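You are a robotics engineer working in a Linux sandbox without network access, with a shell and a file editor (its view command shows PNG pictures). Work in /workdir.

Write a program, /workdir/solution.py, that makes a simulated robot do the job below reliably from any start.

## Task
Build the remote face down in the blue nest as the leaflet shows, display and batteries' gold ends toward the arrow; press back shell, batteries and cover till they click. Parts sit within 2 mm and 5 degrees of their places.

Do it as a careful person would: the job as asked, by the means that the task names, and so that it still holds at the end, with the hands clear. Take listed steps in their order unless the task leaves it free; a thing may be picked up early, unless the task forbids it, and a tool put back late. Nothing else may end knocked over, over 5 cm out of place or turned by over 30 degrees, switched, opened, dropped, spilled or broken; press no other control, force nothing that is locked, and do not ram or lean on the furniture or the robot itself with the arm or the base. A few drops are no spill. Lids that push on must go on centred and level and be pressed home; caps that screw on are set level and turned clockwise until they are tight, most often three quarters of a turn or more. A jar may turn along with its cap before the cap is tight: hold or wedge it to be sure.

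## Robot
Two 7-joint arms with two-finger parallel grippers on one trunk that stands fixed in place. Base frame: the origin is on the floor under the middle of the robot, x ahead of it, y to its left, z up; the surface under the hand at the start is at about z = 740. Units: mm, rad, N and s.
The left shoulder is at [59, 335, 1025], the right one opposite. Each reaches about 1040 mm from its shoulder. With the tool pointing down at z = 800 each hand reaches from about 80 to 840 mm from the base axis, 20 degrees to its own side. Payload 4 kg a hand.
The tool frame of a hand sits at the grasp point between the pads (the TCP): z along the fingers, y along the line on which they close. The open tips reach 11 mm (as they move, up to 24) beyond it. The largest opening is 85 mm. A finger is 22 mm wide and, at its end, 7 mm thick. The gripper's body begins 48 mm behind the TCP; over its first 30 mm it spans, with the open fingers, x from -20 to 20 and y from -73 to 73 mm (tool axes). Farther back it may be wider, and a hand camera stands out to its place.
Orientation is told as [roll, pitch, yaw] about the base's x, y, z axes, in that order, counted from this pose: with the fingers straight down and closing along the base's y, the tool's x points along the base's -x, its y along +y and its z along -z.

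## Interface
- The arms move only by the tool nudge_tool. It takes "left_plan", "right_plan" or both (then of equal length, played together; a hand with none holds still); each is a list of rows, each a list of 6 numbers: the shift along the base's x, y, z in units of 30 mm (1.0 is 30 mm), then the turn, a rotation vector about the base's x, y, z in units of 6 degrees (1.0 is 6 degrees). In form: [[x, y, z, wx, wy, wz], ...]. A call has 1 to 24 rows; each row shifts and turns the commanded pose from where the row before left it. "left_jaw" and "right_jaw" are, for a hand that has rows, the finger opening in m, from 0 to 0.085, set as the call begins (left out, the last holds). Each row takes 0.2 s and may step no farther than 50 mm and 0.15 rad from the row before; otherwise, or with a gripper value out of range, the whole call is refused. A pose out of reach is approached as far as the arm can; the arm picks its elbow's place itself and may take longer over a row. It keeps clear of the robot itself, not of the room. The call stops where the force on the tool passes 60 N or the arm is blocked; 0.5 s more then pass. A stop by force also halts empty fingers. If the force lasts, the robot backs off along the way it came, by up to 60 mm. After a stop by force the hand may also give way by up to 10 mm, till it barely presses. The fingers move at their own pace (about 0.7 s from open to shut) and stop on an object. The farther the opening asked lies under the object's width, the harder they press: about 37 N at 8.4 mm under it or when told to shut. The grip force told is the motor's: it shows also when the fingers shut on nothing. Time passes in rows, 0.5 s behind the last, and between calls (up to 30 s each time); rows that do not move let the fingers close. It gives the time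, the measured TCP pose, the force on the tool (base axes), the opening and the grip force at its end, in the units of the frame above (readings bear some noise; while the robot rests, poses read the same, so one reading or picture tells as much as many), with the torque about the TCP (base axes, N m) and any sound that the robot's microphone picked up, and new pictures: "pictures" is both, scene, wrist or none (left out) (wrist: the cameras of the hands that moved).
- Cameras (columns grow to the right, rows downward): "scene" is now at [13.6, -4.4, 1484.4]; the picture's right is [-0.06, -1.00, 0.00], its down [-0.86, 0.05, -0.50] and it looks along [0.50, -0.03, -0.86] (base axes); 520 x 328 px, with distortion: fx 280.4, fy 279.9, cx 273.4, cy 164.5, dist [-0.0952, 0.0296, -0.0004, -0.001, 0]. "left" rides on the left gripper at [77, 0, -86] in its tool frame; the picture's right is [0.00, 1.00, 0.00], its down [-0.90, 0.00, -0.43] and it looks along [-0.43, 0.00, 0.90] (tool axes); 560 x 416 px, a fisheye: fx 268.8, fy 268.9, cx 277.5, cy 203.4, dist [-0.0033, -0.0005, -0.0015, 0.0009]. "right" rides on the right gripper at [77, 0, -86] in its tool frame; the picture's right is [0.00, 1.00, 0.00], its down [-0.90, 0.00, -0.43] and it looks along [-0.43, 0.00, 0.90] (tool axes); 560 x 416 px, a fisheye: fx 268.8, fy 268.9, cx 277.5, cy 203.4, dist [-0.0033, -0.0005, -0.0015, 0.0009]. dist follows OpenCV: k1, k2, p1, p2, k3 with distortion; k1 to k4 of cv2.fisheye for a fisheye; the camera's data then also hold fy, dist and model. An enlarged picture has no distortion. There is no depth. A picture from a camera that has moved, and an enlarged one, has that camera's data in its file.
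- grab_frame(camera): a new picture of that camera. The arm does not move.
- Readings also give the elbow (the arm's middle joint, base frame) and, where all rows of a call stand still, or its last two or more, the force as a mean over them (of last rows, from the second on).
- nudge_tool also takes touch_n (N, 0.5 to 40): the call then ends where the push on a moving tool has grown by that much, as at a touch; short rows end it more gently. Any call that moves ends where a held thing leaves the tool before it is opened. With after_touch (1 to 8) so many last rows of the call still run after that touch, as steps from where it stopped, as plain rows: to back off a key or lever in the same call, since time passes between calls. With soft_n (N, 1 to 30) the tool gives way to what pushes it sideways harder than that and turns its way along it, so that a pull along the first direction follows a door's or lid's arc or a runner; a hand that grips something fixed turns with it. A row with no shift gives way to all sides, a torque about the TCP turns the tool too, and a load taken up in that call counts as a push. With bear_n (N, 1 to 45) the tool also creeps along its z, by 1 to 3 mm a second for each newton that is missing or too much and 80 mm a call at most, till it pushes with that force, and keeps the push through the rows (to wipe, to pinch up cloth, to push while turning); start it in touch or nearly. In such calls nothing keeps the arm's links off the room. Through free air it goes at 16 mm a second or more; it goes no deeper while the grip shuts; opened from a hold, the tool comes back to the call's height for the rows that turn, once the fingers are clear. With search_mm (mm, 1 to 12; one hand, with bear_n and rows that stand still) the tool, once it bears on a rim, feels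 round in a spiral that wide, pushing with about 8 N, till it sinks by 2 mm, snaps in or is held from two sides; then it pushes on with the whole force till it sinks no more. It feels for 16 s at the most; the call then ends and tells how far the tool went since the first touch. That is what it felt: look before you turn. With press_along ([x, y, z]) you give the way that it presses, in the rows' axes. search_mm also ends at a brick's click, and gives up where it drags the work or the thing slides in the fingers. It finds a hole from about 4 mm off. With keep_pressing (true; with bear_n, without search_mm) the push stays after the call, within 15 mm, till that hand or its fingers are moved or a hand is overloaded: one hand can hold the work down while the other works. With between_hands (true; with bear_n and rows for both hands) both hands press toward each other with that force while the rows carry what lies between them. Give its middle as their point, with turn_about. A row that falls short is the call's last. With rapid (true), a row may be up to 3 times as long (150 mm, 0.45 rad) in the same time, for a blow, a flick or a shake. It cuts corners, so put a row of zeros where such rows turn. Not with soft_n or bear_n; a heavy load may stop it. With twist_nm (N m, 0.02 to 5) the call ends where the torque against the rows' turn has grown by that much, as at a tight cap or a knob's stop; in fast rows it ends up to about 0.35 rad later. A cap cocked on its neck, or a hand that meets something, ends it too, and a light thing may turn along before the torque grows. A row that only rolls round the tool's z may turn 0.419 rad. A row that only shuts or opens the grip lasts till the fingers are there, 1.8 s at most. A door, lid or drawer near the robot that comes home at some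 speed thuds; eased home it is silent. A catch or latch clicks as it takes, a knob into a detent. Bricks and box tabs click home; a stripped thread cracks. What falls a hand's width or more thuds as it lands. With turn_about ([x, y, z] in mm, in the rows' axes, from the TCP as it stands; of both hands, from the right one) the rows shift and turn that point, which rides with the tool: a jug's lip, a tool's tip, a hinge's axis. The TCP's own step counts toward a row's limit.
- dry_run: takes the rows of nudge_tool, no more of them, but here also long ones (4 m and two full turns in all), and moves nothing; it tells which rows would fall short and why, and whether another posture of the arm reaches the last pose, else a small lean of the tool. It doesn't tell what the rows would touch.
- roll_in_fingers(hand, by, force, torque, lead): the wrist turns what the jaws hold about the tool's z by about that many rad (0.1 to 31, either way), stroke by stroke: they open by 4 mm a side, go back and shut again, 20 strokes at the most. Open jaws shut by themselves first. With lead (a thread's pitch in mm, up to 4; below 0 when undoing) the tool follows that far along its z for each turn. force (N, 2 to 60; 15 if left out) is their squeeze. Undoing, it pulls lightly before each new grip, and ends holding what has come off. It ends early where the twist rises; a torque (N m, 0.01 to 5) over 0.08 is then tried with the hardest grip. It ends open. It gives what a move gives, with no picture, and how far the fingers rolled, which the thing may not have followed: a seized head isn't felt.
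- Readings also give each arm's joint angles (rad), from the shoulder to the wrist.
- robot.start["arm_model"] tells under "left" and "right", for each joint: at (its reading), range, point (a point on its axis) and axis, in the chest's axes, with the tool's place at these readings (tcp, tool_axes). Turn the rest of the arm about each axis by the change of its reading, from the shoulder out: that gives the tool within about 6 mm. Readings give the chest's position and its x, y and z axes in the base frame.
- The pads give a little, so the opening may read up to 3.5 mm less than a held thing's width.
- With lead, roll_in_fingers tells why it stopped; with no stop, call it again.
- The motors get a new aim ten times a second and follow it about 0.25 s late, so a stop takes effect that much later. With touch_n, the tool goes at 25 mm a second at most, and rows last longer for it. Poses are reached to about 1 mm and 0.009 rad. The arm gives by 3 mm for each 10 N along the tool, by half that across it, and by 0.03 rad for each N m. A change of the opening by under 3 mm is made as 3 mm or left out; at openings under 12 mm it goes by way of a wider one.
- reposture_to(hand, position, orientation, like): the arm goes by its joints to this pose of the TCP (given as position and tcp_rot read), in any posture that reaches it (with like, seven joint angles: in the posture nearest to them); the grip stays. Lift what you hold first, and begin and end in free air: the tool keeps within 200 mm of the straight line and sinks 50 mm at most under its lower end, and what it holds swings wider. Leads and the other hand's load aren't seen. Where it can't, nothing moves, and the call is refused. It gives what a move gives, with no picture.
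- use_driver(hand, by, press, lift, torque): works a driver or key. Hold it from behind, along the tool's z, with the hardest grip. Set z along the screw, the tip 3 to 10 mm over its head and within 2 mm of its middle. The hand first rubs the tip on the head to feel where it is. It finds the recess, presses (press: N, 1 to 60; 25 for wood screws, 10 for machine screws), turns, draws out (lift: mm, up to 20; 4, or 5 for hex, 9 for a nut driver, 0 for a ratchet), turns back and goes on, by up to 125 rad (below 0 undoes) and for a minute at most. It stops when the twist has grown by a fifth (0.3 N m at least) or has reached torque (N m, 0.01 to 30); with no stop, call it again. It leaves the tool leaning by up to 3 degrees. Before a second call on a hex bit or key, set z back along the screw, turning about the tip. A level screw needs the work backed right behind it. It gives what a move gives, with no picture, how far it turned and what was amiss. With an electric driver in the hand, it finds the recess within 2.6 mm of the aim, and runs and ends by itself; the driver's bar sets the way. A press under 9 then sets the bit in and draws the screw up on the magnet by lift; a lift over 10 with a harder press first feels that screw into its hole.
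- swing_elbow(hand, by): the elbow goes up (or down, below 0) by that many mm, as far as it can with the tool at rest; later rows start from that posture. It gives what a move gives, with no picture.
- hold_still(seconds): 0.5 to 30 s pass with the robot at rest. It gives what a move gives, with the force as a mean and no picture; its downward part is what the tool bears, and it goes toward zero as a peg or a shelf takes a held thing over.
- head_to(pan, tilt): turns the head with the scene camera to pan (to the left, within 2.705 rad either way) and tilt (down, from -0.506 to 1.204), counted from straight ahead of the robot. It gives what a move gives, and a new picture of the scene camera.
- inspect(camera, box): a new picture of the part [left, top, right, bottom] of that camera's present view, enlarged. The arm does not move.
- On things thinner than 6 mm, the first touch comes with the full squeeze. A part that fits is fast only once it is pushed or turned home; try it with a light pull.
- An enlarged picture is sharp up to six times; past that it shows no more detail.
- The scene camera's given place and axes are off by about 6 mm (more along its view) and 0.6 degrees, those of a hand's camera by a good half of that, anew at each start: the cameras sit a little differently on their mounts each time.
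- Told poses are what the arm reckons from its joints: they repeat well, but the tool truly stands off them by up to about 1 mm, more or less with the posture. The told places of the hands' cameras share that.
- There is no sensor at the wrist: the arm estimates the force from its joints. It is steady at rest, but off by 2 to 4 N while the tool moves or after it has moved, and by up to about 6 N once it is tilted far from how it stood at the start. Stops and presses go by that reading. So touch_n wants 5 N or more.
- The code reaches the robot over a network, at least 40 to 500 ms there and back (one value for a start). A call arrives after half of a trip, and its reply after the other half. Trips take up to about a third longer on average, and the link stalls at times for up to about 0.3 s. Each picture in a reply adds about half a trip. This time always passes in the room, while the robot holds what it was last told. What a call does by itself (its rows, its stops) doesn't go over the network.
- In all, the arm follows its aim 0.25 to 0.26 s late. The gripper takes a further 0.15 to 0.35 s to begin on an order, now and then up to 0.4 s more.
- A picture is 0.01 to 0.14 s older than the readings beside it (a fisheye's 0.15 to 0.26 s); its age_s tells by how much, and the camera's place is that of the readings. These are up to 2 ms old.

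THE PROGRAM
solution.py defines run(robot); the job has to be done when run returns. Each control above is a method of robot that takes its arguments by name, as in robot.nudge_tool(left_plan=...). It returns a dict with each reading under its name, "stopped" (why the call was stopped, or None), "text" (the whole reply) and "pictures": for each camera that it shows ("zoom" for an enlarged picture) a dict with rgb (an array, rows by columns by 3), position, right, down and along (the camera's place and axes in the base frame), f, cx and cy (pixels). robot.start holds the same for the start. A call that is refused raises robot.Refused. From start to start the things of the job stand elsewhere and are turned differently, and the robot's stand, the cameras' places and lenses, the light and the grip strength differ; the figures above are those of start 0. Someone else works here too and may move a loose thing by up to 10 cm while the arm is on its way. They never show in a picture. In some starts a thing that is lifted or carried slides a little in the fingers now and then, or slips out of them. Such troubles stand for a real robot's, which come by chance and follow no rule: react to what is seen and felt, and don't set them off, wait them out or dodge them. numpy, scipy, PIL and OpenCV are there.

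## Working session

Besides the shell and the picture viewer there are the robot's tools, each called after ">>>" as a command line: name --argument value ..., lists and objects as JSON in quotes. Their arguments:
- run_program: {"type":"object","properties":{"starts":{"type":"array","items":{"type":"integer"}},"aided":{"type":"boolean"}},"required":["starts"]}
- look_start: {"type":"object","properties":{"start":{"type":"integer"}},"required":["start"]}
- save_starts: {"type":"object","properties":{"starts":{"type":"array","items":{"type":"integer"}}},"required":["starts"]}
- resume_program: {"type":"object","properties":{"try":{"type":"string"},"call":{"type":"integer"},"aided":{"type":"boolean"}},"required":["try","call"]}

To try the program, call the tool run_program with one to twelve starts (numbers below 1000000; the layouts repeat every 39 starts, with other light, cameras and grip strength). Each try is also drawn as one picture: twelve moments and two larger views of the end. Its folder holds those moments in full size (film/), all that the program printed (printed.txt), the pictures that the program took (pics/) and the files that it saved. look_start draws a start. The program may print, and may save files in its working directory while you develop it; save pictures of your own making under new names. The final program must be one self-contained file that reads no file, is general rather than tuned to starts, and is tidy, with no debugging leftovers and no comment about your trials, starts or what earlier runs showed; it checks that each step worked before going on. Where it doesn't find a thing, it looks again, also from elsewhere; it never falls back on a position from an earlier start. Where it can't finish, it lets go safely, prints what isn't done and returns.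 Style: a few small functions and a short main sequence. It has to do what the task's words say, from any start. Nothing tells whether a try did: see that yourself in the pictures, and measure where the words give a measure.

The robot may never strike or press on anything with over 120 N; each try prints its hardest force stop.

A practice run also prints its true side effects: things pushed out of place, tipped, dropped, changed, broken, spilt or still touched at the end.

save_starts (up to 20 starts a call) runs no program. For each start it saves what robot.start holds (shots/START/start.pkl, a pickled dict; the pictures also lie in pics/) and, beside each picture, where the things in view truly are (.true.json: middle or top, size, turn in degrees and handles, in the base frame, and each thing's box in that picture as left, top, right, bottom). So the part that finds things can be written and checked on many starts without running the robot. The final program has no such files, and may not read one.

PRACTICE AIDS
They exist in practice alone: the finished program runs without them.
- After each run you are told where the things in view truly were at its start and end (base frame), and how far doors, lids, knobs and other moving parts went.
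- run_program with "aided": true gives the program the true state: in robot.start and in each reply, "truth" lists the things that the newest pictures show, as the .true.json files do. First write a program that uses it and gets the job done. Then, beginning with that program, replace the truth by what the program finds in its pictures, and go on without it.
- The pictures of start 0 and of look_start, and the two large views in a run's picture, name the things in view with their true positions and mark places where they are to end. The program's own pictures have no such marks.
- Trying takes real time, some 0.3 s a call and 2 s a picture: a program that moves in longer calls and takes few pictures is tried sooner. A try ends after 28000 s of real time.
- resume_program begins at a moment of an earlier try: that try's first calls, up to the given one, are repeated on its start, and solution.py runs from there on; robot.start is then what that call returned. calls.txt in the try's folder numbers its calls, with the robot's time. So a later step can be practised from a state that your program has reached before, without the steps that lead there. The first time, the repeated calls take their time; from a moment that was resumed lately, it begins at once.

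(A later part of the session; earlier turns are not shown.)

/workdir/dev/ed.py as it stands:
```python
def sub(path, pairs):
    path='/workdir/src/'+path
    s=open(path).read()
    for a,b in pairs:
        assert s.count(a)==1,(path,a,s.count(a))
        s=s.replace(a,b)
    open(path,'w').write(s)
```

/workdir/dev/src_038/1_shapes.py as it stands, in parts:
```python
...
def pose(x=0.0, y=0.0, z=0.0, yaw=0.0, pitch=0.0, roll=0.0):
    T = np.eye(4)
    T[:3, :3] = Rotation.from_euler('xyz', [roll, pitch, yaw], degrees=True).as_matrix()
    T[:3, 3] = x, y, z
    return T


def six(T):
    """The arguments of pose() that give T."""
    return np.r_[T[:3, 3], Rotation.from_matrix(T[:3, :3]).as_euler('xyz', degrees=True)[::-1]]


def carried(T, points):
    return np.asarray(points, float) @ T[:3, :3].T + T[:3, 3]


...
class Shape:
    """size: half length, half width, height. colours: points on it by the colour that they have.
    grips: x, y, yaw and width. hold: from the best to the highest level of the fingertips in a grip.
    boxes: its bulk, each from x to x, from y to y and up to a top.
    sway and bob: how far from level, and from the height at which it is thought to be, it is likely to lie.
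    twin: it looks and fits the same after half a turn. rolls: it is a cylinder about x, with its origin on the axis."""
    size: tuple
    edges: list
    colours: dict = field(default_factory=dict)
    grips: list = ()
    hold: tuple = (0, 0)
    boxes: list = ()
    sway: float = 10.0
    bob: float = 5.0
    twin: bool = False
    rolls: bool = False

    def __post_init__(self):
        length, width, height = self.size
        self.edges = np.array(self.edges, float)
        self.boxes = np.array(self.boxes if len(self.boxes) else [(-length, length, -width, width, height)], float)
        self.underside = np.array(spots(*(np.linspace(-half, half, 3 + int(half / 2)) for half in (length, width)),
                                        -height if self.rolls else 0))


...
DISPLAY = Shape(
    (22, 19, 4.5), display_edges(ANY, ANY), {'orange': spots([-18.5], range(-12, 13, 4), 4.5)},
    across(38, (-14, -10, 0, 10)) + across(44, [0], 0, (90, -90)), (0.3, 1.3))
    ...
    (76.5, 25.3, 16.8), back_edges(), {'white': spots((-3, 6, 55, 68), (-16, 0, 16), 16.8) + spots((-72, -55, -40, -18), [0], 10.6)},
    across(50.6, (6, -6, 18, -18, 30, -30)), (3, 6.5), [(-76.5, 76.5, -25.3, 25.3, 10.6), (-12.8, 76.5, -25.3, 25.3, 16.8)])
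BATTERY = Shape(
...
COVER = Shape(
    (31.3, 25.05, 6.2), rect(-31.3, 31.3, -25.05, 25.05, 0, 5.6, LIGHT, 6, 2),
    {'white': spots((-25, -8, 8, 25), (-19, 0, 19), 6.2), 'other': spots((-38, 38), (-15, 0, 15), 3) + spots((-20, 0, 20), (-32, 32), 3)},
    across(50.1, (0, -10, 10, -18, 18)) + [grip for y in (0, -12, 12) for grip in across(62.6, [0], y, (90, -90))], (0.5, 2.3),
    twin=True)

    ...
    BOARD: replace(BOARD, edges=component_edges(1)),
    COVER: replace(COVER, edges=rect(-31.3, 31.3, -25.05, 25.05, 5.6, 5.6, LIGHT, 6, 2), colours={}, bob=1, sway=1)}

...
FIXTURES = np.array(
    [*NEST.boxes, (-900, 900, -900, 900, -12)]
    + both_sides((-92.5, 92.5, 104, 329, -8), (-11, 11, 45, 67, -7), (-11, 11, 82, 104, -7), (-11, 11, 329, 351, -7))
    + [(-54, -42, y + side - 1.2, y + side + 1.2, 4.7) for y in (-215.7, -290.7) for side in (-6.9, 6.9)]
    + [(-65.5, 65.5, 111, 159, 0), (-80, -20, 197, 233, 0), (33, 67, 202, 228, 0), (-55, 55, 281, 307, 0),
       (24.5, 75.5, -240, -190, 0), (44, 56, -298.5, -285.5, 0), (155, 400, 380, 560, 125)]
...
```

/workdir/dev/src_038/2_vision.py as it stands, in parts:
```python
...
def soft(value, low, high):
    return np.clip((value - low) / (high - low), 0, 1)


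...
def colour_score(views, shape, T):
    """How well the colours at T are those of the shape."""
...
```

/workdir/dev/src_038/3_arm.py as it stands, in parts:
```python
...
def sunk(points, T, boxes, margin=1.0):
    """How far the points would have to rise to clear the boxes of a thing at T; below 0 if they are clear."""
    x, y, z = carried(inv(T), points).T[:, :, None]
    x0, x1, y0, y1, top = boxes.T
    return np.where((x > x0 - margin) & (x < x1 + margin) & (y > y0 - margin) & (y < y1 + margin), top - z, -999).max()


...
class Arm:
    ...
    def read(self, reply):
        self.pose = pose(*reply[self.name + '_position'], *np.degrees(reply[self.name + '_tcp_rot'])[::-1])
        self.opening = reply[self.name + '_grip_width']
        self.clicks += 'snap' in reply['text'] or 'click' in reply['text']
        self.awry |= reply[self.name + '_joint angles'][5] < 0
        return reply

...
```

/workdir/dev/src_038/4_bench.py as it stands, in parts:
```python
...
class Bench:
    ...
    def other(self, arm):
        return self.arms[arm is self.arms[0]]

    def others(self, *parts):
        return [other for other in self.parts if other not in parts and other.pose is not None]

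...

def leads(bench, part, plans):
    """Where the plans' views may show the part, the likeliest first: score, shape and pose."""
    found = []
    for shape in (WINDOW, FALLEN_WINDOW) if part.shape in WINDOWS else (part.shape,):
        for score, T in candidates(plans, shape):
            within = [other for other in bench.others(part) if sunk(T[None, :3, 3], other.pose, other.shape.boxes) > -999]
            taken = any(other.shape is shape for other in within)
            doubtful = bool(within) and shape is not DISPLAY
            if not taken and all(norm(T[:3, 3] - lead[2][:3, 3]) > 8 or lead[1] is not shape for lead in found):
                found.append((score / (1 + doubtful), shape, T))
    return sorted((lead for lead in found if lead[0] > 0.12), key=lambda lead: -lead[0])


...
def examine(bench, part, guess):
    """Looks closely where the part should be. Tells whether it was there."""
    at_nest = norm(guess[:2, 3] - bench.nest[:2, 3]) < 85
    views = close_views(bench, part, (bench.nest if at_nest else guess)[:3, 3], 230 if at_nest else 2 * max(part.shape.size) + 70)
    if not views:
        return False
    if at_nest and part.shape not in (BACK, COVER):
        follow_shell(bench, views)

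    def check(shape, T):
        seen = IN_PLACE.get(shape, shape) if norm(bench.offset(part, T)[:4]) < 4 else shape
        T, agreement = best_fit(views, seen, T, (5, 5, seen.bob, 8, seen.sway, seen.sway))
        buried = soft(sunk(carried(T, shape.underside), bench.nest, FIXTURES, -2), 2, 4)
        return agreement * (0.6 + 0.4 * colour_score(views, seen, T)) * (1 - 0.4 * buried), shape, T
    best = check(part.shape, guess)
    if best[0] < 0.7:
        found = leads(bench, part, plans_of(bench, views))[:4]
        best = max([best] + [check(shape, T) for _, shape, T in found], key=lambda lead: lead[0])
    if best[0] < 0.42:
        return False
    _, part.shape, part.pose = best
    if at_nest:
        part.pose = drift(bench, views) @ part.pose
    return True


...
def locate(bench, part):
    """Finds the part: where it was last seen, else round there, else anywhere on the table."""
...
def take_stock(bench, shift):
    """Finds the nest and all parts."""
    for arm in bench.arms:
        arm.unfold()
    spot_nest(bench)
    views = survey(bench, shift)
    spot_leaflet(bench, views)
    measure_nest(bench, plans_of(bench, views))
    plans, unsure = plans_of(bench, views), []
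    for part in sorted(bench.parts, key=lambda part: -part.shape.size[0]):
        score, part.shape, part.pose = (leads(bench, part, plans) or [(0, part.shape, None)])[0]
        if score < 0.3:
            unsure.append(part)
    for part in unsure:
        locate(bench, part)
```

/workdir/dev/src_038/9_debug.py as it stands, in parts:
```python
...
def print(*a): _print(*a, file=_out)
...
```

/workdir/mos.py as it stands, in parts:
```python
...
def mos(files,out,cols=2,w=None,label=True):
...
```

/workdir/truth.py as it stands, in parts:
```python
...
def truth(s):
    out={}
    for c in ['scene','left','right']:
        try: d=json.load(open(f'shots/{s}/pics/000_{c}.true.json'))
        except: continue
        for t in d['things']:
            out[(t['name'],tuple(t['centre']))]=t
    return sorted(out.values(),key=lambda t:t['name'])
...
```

View /tmp/m.png

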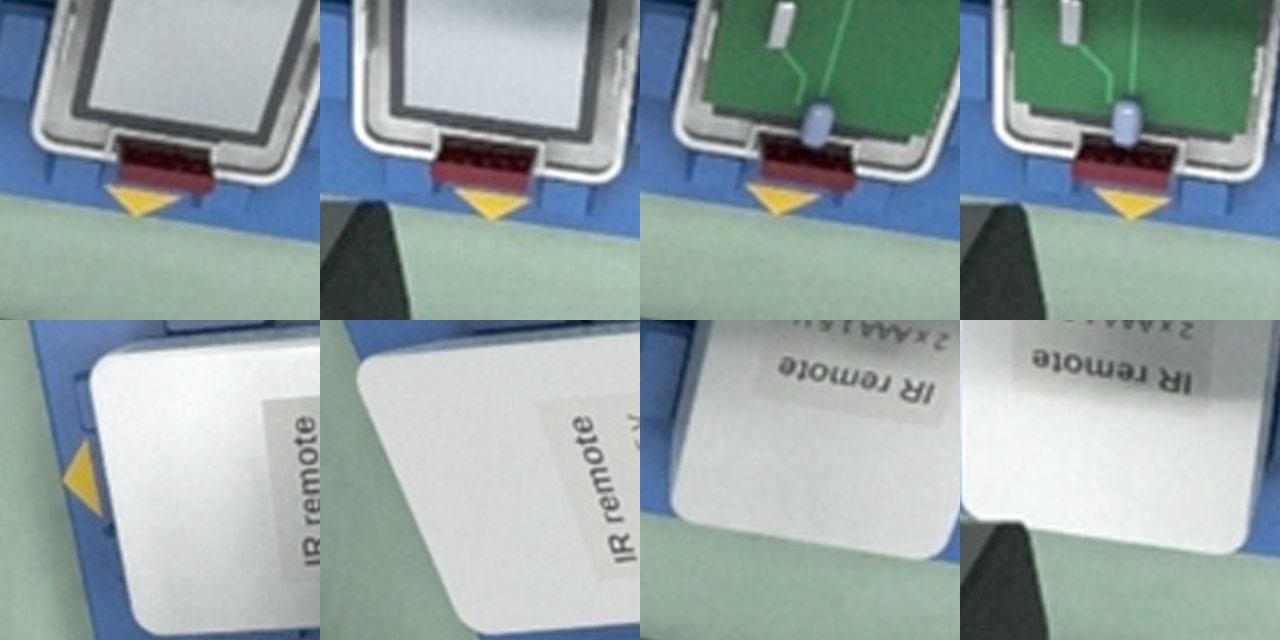

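```bash
cd /workdir && cat dev/ed.py && python3 - <<'E'
exec(open('dev/ed.py').read())
sub('1_shapes.py',[
("""    sway and bob: how far from level, and from the height at which it is thought to be, it is likely to lie.
""","""    sway and bob: how far from level, and from the height at which it is thought to be, it is likely to lie.
    hollow: how far other things may reach into it from below. least: the score from which a sighting counts.
"""),
("""    bob: float = 5.0
""","""    bob: float = 5.0
    hollow: float = 0.0
    least: float = 0.42
"""),
("(-12.8, 76.5, -25.3, 25.3, 16.8)])","(-12.8, 76.5, -25.3, 25.3, 16.8)], hollow=4)"),
("""(0.5, 2.3),
    twin=True)""","""(0.5, 2.3),
    hollow=4, least=0.7, twin=True)"""),
("colours={}, bob=1, sway=1)","colours={}, bob=1, sway=1, least=0.42)"),
])
sub('4_bench.py',[
("""        buried = soft(sunk(carried(T, shape.underside), bench.nest, FIXTURES, -2), 2, 4)
        return agreement * (0.6 + 0.4 * colour_score(views, seen, T)) * (1 - 0.4 * buried), shape, T
    best = check(part.shape, guess)
    if best[0] < 0.7:
""","""        buried = soft(sunk(carried(T, shape.underside), bench.nest, FIXTURES, -2) - shape.hollow, 2, 4)
        score = agreement * (0.6 + 0.4 * colour_score(views, seen, T)) * (1 - 0.4 * buried)
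        return score * (0.8 if doubtful(bench, part, T) else 1) / seen.least, shape, T
    best = check(part.shape, guess)
    if best[0] < (1.2 if part.shape is COVER else 1.65):
"""),
("    if best[0] < 0.42:\n","    if best[0] < 1:\n"),
("""def leads(bench, part, plans):
""","""def overlapped(bench, part, T):
    \"\"\"The other parts within whose outline the middle of a pose lies.\"\"\"
    return [other for other in bench.others(part) if sunk(T[None, :3, 3], other.pose, other.shape.boxes) > -999]


def doubtful(bench, part, T):
    \"\"\"Whether what looks like the part at that pose may well be a piece of another loose part.\"\"\"
    return part.shape is not DISPLAY and any(not other.done for other in overlapped(bench, part, T))


def leads(bench, part, plans):
"""),
("""            within = [other for other in bench.others(part) if sunk(T[None, :3, 3], other.pose, other.shape.boxes) > -999]
            taken = any(other.shape is shape for other in within)
            doubtful = bool(within) and shape is not DISPLAY
""","""            within = overlapped(bench, part, T)
            taken = any(other.shape is shape for other in within)
"""),
("found.append((score / (1 + doubtful), shape, T))","found.append((score / (2 if within and shape is not DISPLAY else 1), shape, T))"),
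("""    for part in unsure:
        locate(bench, part)
""","""    for part in unsure:
        with suppress(Setback):
            locate(bench, part)
"""),
])
E
cat dev/overl.py; python3 truth.py 0 | head -30; pip list 2>/dev/null | head -30
```

```text
def sub(path, pairs):
    path='/workdir/src/'+path
    s=open(path).read()
    for a,b in pairs:
        assert s.count(a)==1,(path,a,s.count(a))
        s=s.replace(a,b)
    open(path,'w').write(s)
exec(open('/workdir/dev/off.py').read())
for s in range(39):
    P=[(t,SH[t['name']]) for t in truth(s) if t['name'] in SH]
    n=true_nest(s); out=[]
    for i,(a,A) in enumerate(P):
        for b,Bs in P[i+1:]:
            Ta=pose(*a['centre'],a['yaw']+90); Tb=pose(*b['centre'],b['yaw']+90)
            if A.size[0]>Bs.size[0]: (a_,A_,Ta),(b_,B_,Tb)=(b,Bs,Tb),(a,A,Ta)
            else: a_,A_,b_,B_=a,A,b,Bs
            p=carried(inv(Tb)@Ta,A_.underside); w=(abs(p[:,:2])<np.array(B_.size[:2])).all(1)
            if w.any():
                r=six(inv(Tb)@Ta)
                out.append(f"{a_['name'].split()[-1] if 'shell' not in a_['name'] else a_['name'][:4]}{a_['foot_top_z']}t{a_['tilt']}/{b_['name'][:5]}{b_['foot_top_z']}t{b_['tilt']} {w.mean():.2f} ({r[0]:.0f},{r[1]:.0f},{r[3]:.0f})".replace(', ',','))
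    if out: print(s,' | '.join(out))
start 0
   back shell       [674.0, -80.0, 753.0] [50.0, 153.0, 17.0] -85.0 0 [744.0, 761.0] 
   battery cover    [702.0, -355.0, 743.0] [50.0, 63.0, 6.0] 117.0 0 [740.0, 746.0] 
   circuit board    [653.0, 429.0, 750.0] [43.0, 138.0, 12.0] -125.0 3 [740.0, 761.0] 
   display          [725.0, 275.0, 754.0] [38.0, 44.0, 5.0] -90.0 1 [752.0, 757.0] 
   front shell      [703.0, 242.0, 757.0] [50.0, 153.0, 8.0] 122.0 0 [752.0, 761.0] 
   infrared window  [676.0, -205.0, 749.0] [18.0, 4.0, 11.0] -86.0 0 [744.0, 755.0] 
   rubber keypad    [466.0, 88.0, 743.0] [42.0, 67.0, 6.0] 180.0 0 [740.0, 746.0] 
   small battery    [627.0, -156.0, 757.0] [10.0, 44.0, 10.0] -90.0 10 [751.0, 763.0] 
   small battery    [627.0, -231.0, 757.0] [10.0, 44.0, 10.0] -90.0 10 [751.0, 763.0] 
```

```bash
cd /workdir && python3 - <<'E'
exec(open('dev/ed.py').read())
sub('4_bench.py',[
("(0.8 if doubtful(bench, part, T) else 1) / seen.least, shape, T","(0.8 if doubtful(bench, part, T) else 1) - seen.least, shape, T"),
("if best[0] < (1.2 if part.shape is COVER else 1.65):","if best[0] < 0.28:"),
("    if best[0] < 1:\n","    if best[0] < 0:\n")])
E
./build.sh debug; python3 dev/overl.py | grep displ
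python3 - <<'E'
exec(open('/workdir/dev/off.py').read())
ims=[]
for s in (0,7,16,32,8,11,14,23,15,24,28,18):
    t={x['name']:x for x in truth(s)}
    if 'display' not in t: print(s,'no display'); continue
    hostn='front shell' if s in (0,7,16,32,15,28) else 'circuit board'
    if s==18: hostn='rubber keypad'
    if hostn not in t: print(s,'no host'); continue
    h,d=t[hostn],t['display']
    Th=pose(*h['centre'][:2],0,h['yaw']+90); Td=pose(*d['centre'][:2],0,d['yaw']+90); R=inv(Th)@Td
    print(s,hostn,six(R)[[0,1,3]].round(),h['foot_top_z'],h['tilt'],d['foot_top_z'],d['tilt'])
    im=np.full((300,420,3),255,np.uint8); k=2
    def poly(T,x0,x1,y0,y1,c): 
        P=carried(T,[(x0,y0,0),(x1,y0,0),(x1,y1,0),(x0,y1,0)]); cv2.polylines(im,[np.int32(P[:,:2]*[k,-k]+[210,150])],True,c,1,cv2.LINE_AA)
    I=np.eye(4)
    if hostn=='front shell':
        poly(I,-76.5,76.5,-25.3,25.3,(0,0,0)); poly(I,26.8,64.2,-15.2,15.2,(0,0,0)); poly(I,-43,18,-19,19,(150,150,150))
        for y in (1,-1): poly(I,44,54,21.7*y,23.6*y,(0,0,255));poly(I,-61,-51,21.7*y,23.6*y,(0,0,255));poly(I,-66,-60,10*y,16*y,(0,0,255))
    else:
        poly(I,-67.5,67.5,-21.45,21.45,(0,120,0)); poly(I,1.5,9.5,-4,4,(0,0,0)); poly(I,24.5,36.7,-6,6,(0,0,0))
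    poly(R,-22,22,-19,19,(255,0,0)); poly(R,-17.5,17.5,-14,14,(255,150,0))
    cv2.putText(im,str(s),(5,25),0,0.8,(0,0,0),2); ims.append(im)
mos(ims,'/tmp/m.png',3,420)
E
```

```text
1423 solution.py
0 display[752.0,757.0]t1/front[752.0,761.0]t0 0.75 (-36,-16,148)
7 display[752.0,757.0]t0/front[752.0,761.0]t1 0.73 (-31,15,96)
8 display[751.0,763.0]t12/circu[744.0,766.0]t12 0.33 (-33,30,-180)
11 display[752.0,757.0]t0/circu[752.0,765.0]t1 0.85 (-20,7,-129)
14 display[752.0,757.0]t1/circu[752.0,765.0]t1 0.92 (-35,1,151)
15 display[752.0,757.0]t0/front[749.0,767.0]t4 0.42 (52,-29,68)
16 display[752.0,757.0]t0/front[752.0,761.0]t1 0.56 (-21,23,49)
18 display[752.0,757.0]t0/rubbe[739.0,766.0]t17 0.02 (2,-47,137)
23 display[752.0,757.0]t1/circu[752.0,765.0]t0 0.86 (-46,4,-76)
24 display[752.0,758.0]t2/circu[752.0,766.0]t2 0.06 (-10,42,73)
28 display[752.0,757.0]t0/front[751.0,762.0]t1 0.13 (-89,21,153)
32 display[752.0,757.0]t1/front[752.0,762.0]t1 0.92 (28,8,0)
0 front shell [-36. -16. 148.] [752.0, 761.0] 0 [752.0, 757.0] 1
7 front shell [-31.  15.  96.] [752.0, 761.0] 1 [752.0, 757.0] 0
16 front shell [-21.  23.  49.] [752.0, 761.0] 1 [752.0, 757.0] 0
32 front shell [28.  8.  0.] [752.0, 762.0] 1 [752.0, 757.0] 1
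8 circuit board [ -33.   30. -180.] [744.0, 766.0] 12 [751.0, 763.0] 12
11 circuit board [ -20.    7. -129.] [752.0, 765.0] 1 [752.0, 757.0] 0
14 circuit board [-35.   1. 151.] [752.0, 765.0] 1 [752.0, 757.0] 1
23 circuit board [-46.   4. -76.] [752.0, 765.0] 0 [752.0, 757.0] 1
15 front shell [ 52. -29.  68.] [749.0, 767.0] 4 [752.0, 757.0] 0
24 circuit board [-10.  42.  73.] [752.0, 766.0] 2 [752.0, 758.0] 2
28 front shell [-89.  21. 153.] [751.0, 762.0] 1 [752.0, 757.0] 0
18 rubber keypad [  2. -47. 137.] [739.0, 766.0] 17 [752.0, 757.0] 0
```

View /tmp/m.png

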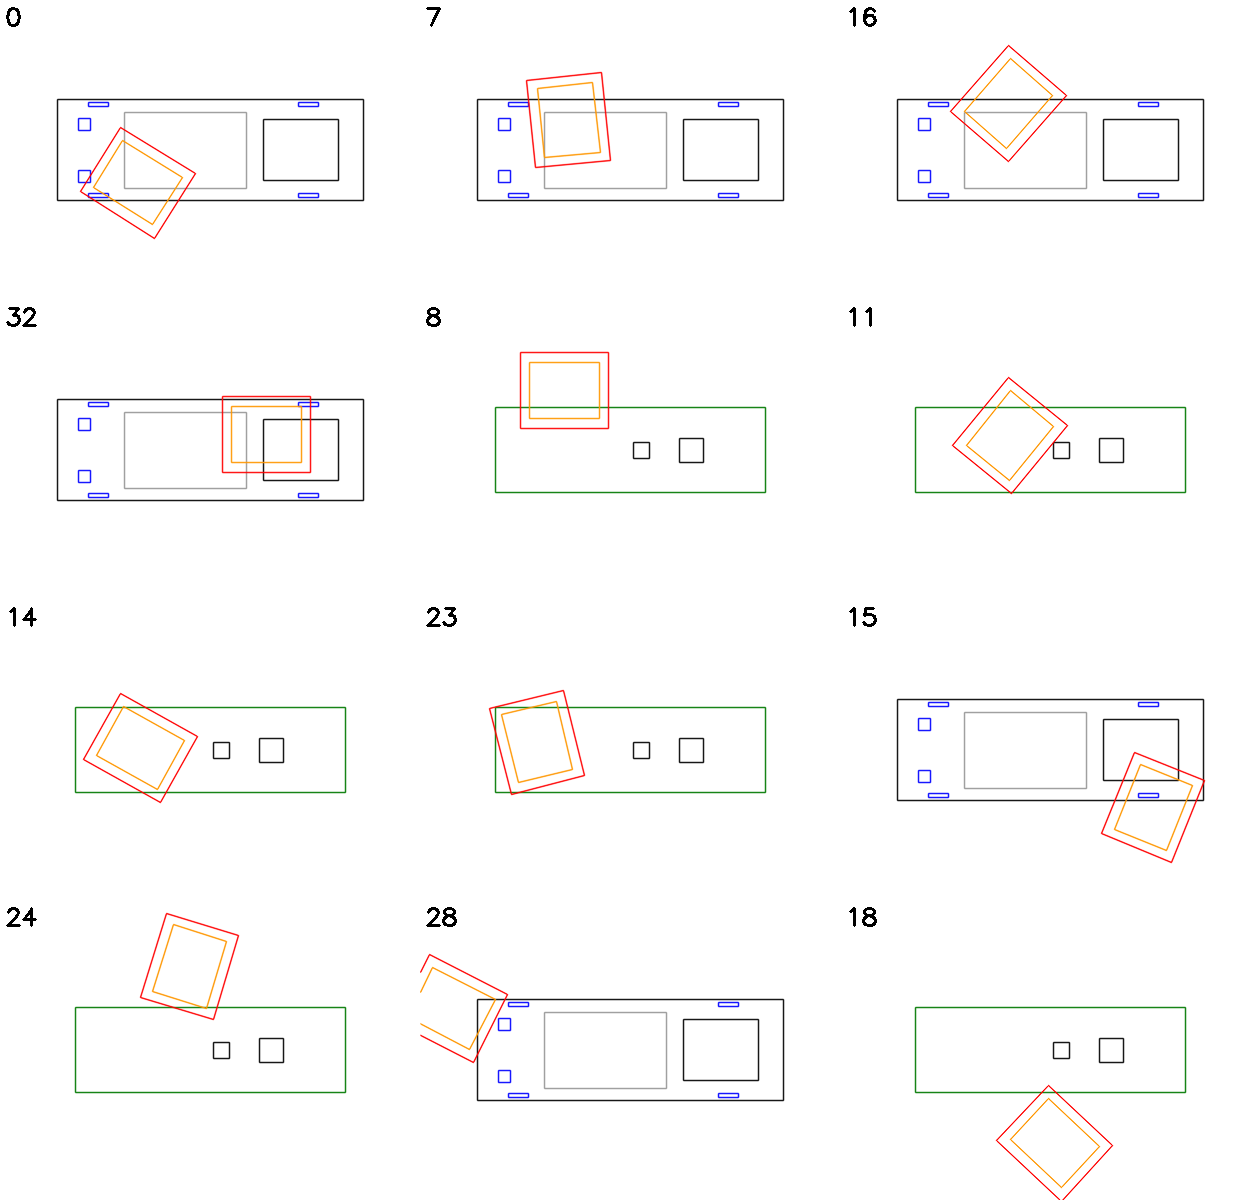

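>>> run_program --starts '[27,35,36,37,38,1,26]'

```text
start 27: the program ran to its end; ended at 709 s after 321 calls; force stops 0; side effects: none; picture: runs/041_start27/film.png
truly, at the start (base frame, mm): front shell middle [484.0, 155.0, 750.0], turned 38.0 degrees; rubber keypad middle [639.0, 523.0, 745.0], turned -102.0 degrees; display middle [644.0, 368.0, 751.0], turned -82.0 degrees; circuit board middle [733.0, 424.0, 749.0], turned -1.0 degrees; infrared window middle [614.0, -98.0, 749.0], turned -82.0 degrees; back shell middle [625.0, 25.0, 753.0], turned -90.0 degrees; small battery middle [577.0, -56.0, 757.0], turned -90.0 degrees; small battery middle [577.0, -131.0, 757.0], turned -90.0 degrees; battery cover middle [694.0, 186.0, 754.0], turned 179.0 degrees
truly, at the end (base frame, mm): front shell middle [625.0, 160.0, 756.0], turned -90.0 degrees; rubber keypad middle [612.0, 160.0, 754.0], turned -90.0 degrees; display middle [671.0, 161.0, 755.0], turned -89.0 degrees; circuit board middle [625.0, 160.0, 764.0], turned -89.0 degrees; infrared window middle [698.0, 160.0, 759.0], turned -90.0 degrees; back shell middle [625.0, 160.0, 765.0], turned -90.0 degrees; small battery middle [579.0, 148.0, 766.0], turned -89.0 degrees; small battery middle [579.0, 172.0, 766.0], turned -89.0 degrees; battery cover middle [580.0, 160.0, 770.0], turned 90.0 degrees
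The remote is built.

start 35: the program ran to its end; ended at 511 s after 242 calls; force stops 0; side effects: none; picture: runs/041_start35/film.png
truly, at the start (base frame, mm): front shell middle [628.0, 268.0, 756.0], turned 136.0 degrees; rubber keypad middle [433.0, 185.0, 743.0], turned 115.0 degrees; display middle [675.0, 375.0, 754.0], turned -90.0 degrees; circuit board middle [690.0, 469.0, 756.0], turned -143.0 degrees; infrared window middle [569.0, -99.0, 749.0], turned -96.0 degrees; back shell middle [564.0, 10.0, 753.0], turned -79.0 degrees; small battery middle [577.0, -56.0, 757.0], turned -90.0 degrees; small battery middle [577.0, -131.0, 757.0], turned -90.0 degrees; battery cover middle [708.0, -258.0, 743.0], turned 21.0 degrees; leaflet middle [869.0, 88.0, 873.0], turned -84.0 degrees
truly, at the end (base frame, mm): front shell middle [625.0, 160.0, 756.0], turned -90.0 degrees; rubber keypad middle [610.0, 159.0, 757.0], turned -90.0 degrees; display middle [671.0, 161.0, 755.0], turned -90.0 degrees; circuit board middle [690.0, 469.0, 756.0], turned -143.0 degrees; infrared window middle [569.0, -99.0, 749.0], turned -96.0 degrees; back shell middle [564.0, 10.0, 753.0], turned -79.0 degrees; small battery middle [577.0, -56.0, 757.0], turned -90.0 degrees; small battery middle [577.0, -131.0, 757.0], turned -90.0 degrees; battery cover middle [708.0, -258.0, 743.0], turned 21.0 degrees
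Not in place: keypad, infrared window, circuit board, back s

start 36: the program ran to its end; ended at 555 s after 298 calls; force stops 0; side effects: none; picture: runs/041_start36/film.png
truly, at the start (base frame, mm): front shell middle [687.0, 127.0, 750.0], turned 101.0 degrees; rubber keypad middle [392.0, 287.0, 743.0], turned -121.0 degrees; display middle [667.0, 273.0, 754.0], turned -94.0 degrees; circuit board middle [594.0, 322.0, 758.0], turned 169.0 degrees; infrared window middle [650.0, -232.0, 749.0], turned -106.0 degrees; back shell middle [404.0, -204.0, 749.0], turned -172.0 degrees; small battery middle [577.0, -156.0, 757.0], turned -90.0 degrees; small battery middle [577.0, -231.0, 757.0], turned -90.0 degrees; battery cover middle [451.0, 21.0, 743.0], turned 87.0 degrees
truly, at the end (base frame, mm): front shell middle [625.0, 60.0, 756.0], turned -90.0 degrees; rubber keypad middle [612.0, 60.0, 754.0], turned -90.0 degrees; display middle [671.0, 60.0, 755.0], turned -89.0 degrees; circuit board middle [624.0, 60.0, 763.0], turned -90.0 degrees; infrared window middle [698.0, 60.0, 759.0], turned 89.0 degrees; back shell middle [625.0, 60.0, 765.0], turned -90.0 degrees; small battery middle [579.0, 48.0, 766.0], turned -91.0 degrees; small battery middle [579.0, 72.0, 766.0], turned -90.0 degrees; battery cover middle [580.0, 60.0, 770.0], turned 90.0 degrees
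The remote is built.

start 37: the program ran to its end; ended at 655 s after 318 calls; force stops 0; side effects: none; picture: runs/041_start37/film.png
truly, at the start (base frame, mm): front shell middle [622.0, 315.0, 756.0], turned 178.0 degrees; rubber keypad middle [514.0, 142.0, 743.0], turned -158.0 degrees; display middle [720.0, 379.0, 754.0], turned -81.0 degrees; circuit board middle [663.0, 582.0, 746.0], turned -88.0 degrees; infrared window middle [671.0, -117.0, 749.0], turned -86.0 degrees; back shell middle [612.0, 2.0, 753.0], turned 94.0 degrees; small battery middle [627.0, -56.0, 757.0], turned -90.0 degrees; small battery middle [627.0, -131.0, 757.0], turned -90.0 degrees; battery cover middle [694.0, 106.0, 751.0], turned 66.0 degrees
truly, at the end (base frame, mm): front shell middle [675.0, 160.0, 756.0], turned -90.0 degrees; rubber keypad middle [662.0, 160.0, 754.0], turned -90.0 degrees; display middle [720.0, 159.0, 755.0], turned -90.0 degrees; circuit board middle [674.0, 160.0, 763.0], turned -90.0 degrees; infrared window middle [748.0, 160.0, 759.0], turned -90.0 degrees; back shell middle [675.0, 160.0, 765.0], turned -91.0 degrees; small battery middle [629.0, 148.0, 766.0], turned -91.0 degrees; small battery middle [629.0, 172.0, 766.0], turned -92.0 degrees; battery cover middle [630.0, 160.0, 770.0], turned -91.0 degrees
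The remote is built.

start 38: the program ran to its end; ended at 353 s after 167 calls; force stops 0; side effects: none; picture: runs/041_start38/film.png
truly, at the start (base frame, mm): front shell middle [476.0, 164.0, 744.0], turned -3.0 degrees; rubber keypad middle [563.0, 126.0, 748.0], turned 109.0 degrees; display middle [673.0, 275.0, 754.0], turned -89.0 degrees; circuit board middle [712.0, 397.0, 754.0], turned 143.0 degrees; infrared window middle [645.0, -236.0, 749.0], turned -105.0 degrees; back shell middle [539.0, -15.0, 751.0], turned -102.0 degrees; small battery middle [577.0, -156.0, 757.0], turned -90.0 degrees; small battery middle [577.0, -231.0, 757.0], turned -90.0 degrees; battery cover middle [417.0, -150.0, 743.0], turned 124.0 degrees; leaflet middle [847.0, -39.0, 873.0], turned -91.0 degrees
truly, at the end (base frame, mm): front shell middle [476.0, 164.0, 744.0], turned -3.0 degrees; rubber keypad middle [563.0, 126.0, 748.0], turned 109.0 degrees; display middle [673.0, 275.0, 754.0], turned -89.0 degrees; circuit board middle [712.0, 397.0, 754.0], turned 143.0 degrees; infrared window middle [645.0, -236.0, 749.0], turned -105.0 degrees; back shell middle [539.0, -15.0, 751.0], turned -102.0 degrees; small battery middle [577.0, -156.0, 757.0], turned -90.0 degrees; small battery middle [577.0, -231.0, 757.0], turned -90.0 degrees; battery cover middle [417.0, -150.0, 743.0], turned 124.0 degrees
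Not in place: front shell, display, keypad, infrared window,

start 1: the program ran to its end; ended at 687 s after 313 calls; force stops 0; side effects: none; picture: runs/041_start1/film.png
truly, at the start (base frame, mm): front shell middle [598.0, 213.0, 756.0], turned -88.0 degrees; rubber keypad middle [619.0, 80.0, 755.0], turned -144.0 degrees; display middle [675.0, 276.0, 754.0], turned -89.0 degrees; circuit board middle [496.0, 43.0, 746.0], turned 12.0 degrees; infrared window middle [640.0, -235.0, 749.0], turned -99.0 degrees; back shell middle [625.0, -75.0, 753.0], turned -90.0 degrees; small battery middle [577.0, -156.0, 757.0], turned -90.0 degrees; small battery middle [577.0, -231.0, 757.0], turned -90.0 degrees; battery cover middle [743.0, -228.0, 746.0], turned -15.0 degrees
truly, at the end (base frame, mm): front shell middle [625.0, 60.0, 756.0], turned -90.0 degrees; rubber keypad middle [612.0, 60.0, 754.0], turned -90.0 degrees; display middle [671.0, 60.0, 755.0], turned -90.0 degrees; circuit board middle [624.0, 60.0, 763.0], turned -90.0 degrees; infrared window middle [698.0, 61.0, 759.0], turned -90.0 degrees; back shell middle [625.0, 60.0, 765.0], turned -90.0 degrees; small battery middle [579.0, 49.0, 766.0], turned -90.0 degrees; small battery middle [579.0, 72.0, 766.0], turned -91.0 degrees; battery cover middle [580.0, 60.0, 770.0], turned 90.0 degrees
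The remote is built.

start 26: the program ran to its end; ended at 754 s after 338 calls; force stops 0; side effects: none; picture: runs/041_start26/film.png
truly, at the start (base frame, mm): front shell middle [450.0, 209.0, 744.0], turned -38.0 degrees; rubber keypad middle [503.0, 342.0, 745.0], turned 147.0 degrees; display middle [676.0, 379.0, 754.0], turned -93.0 degrees; circuit board middle [647.0, 467.0, 758.0], turned -108.0 degrees; infrared window middle [630.0, -98.0, 749.0], turned -78.0 degrees; back shell middle [640.0, 52.0, 754.0], turned -80.0 degrees; small battery middle [577.0, -56.0, 757.0], turned -90.0 degrees; small battery middle [577.0, -131.0, 757.0], turned -90.0 degrees; battery cover middle [730.0, -257.0, 743.0], turned 26.0 degrees
truly, at the end (base frame, mm): front shell middle [625.0, 160.0, 756.0], turned -90.0 degrees; rubber keypad middle [612.0, 160.0, 754.0], turned -90.0 degrees; display middle [670.0, 160.0, 755.0], turned -90.0 degrees; circuit board middle [624.0, 160.0, 763.0], turned -90.0 degrees; infrared window middle [697.0, 160.0, 759.0], turned -90.0 degrees; back shell middle [625.0, 160.0, 765.0], turned -90.0 degrees; small battery middle [579.0, 148.0, 766.0], turned -89.0 degrees; small battery middle [579.0, 172.0, 766.0], turned -89.0 degrees; battery cover middle [580.0, 160.0, 770.0], turned 90.0 degrees
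The remote is built.
```

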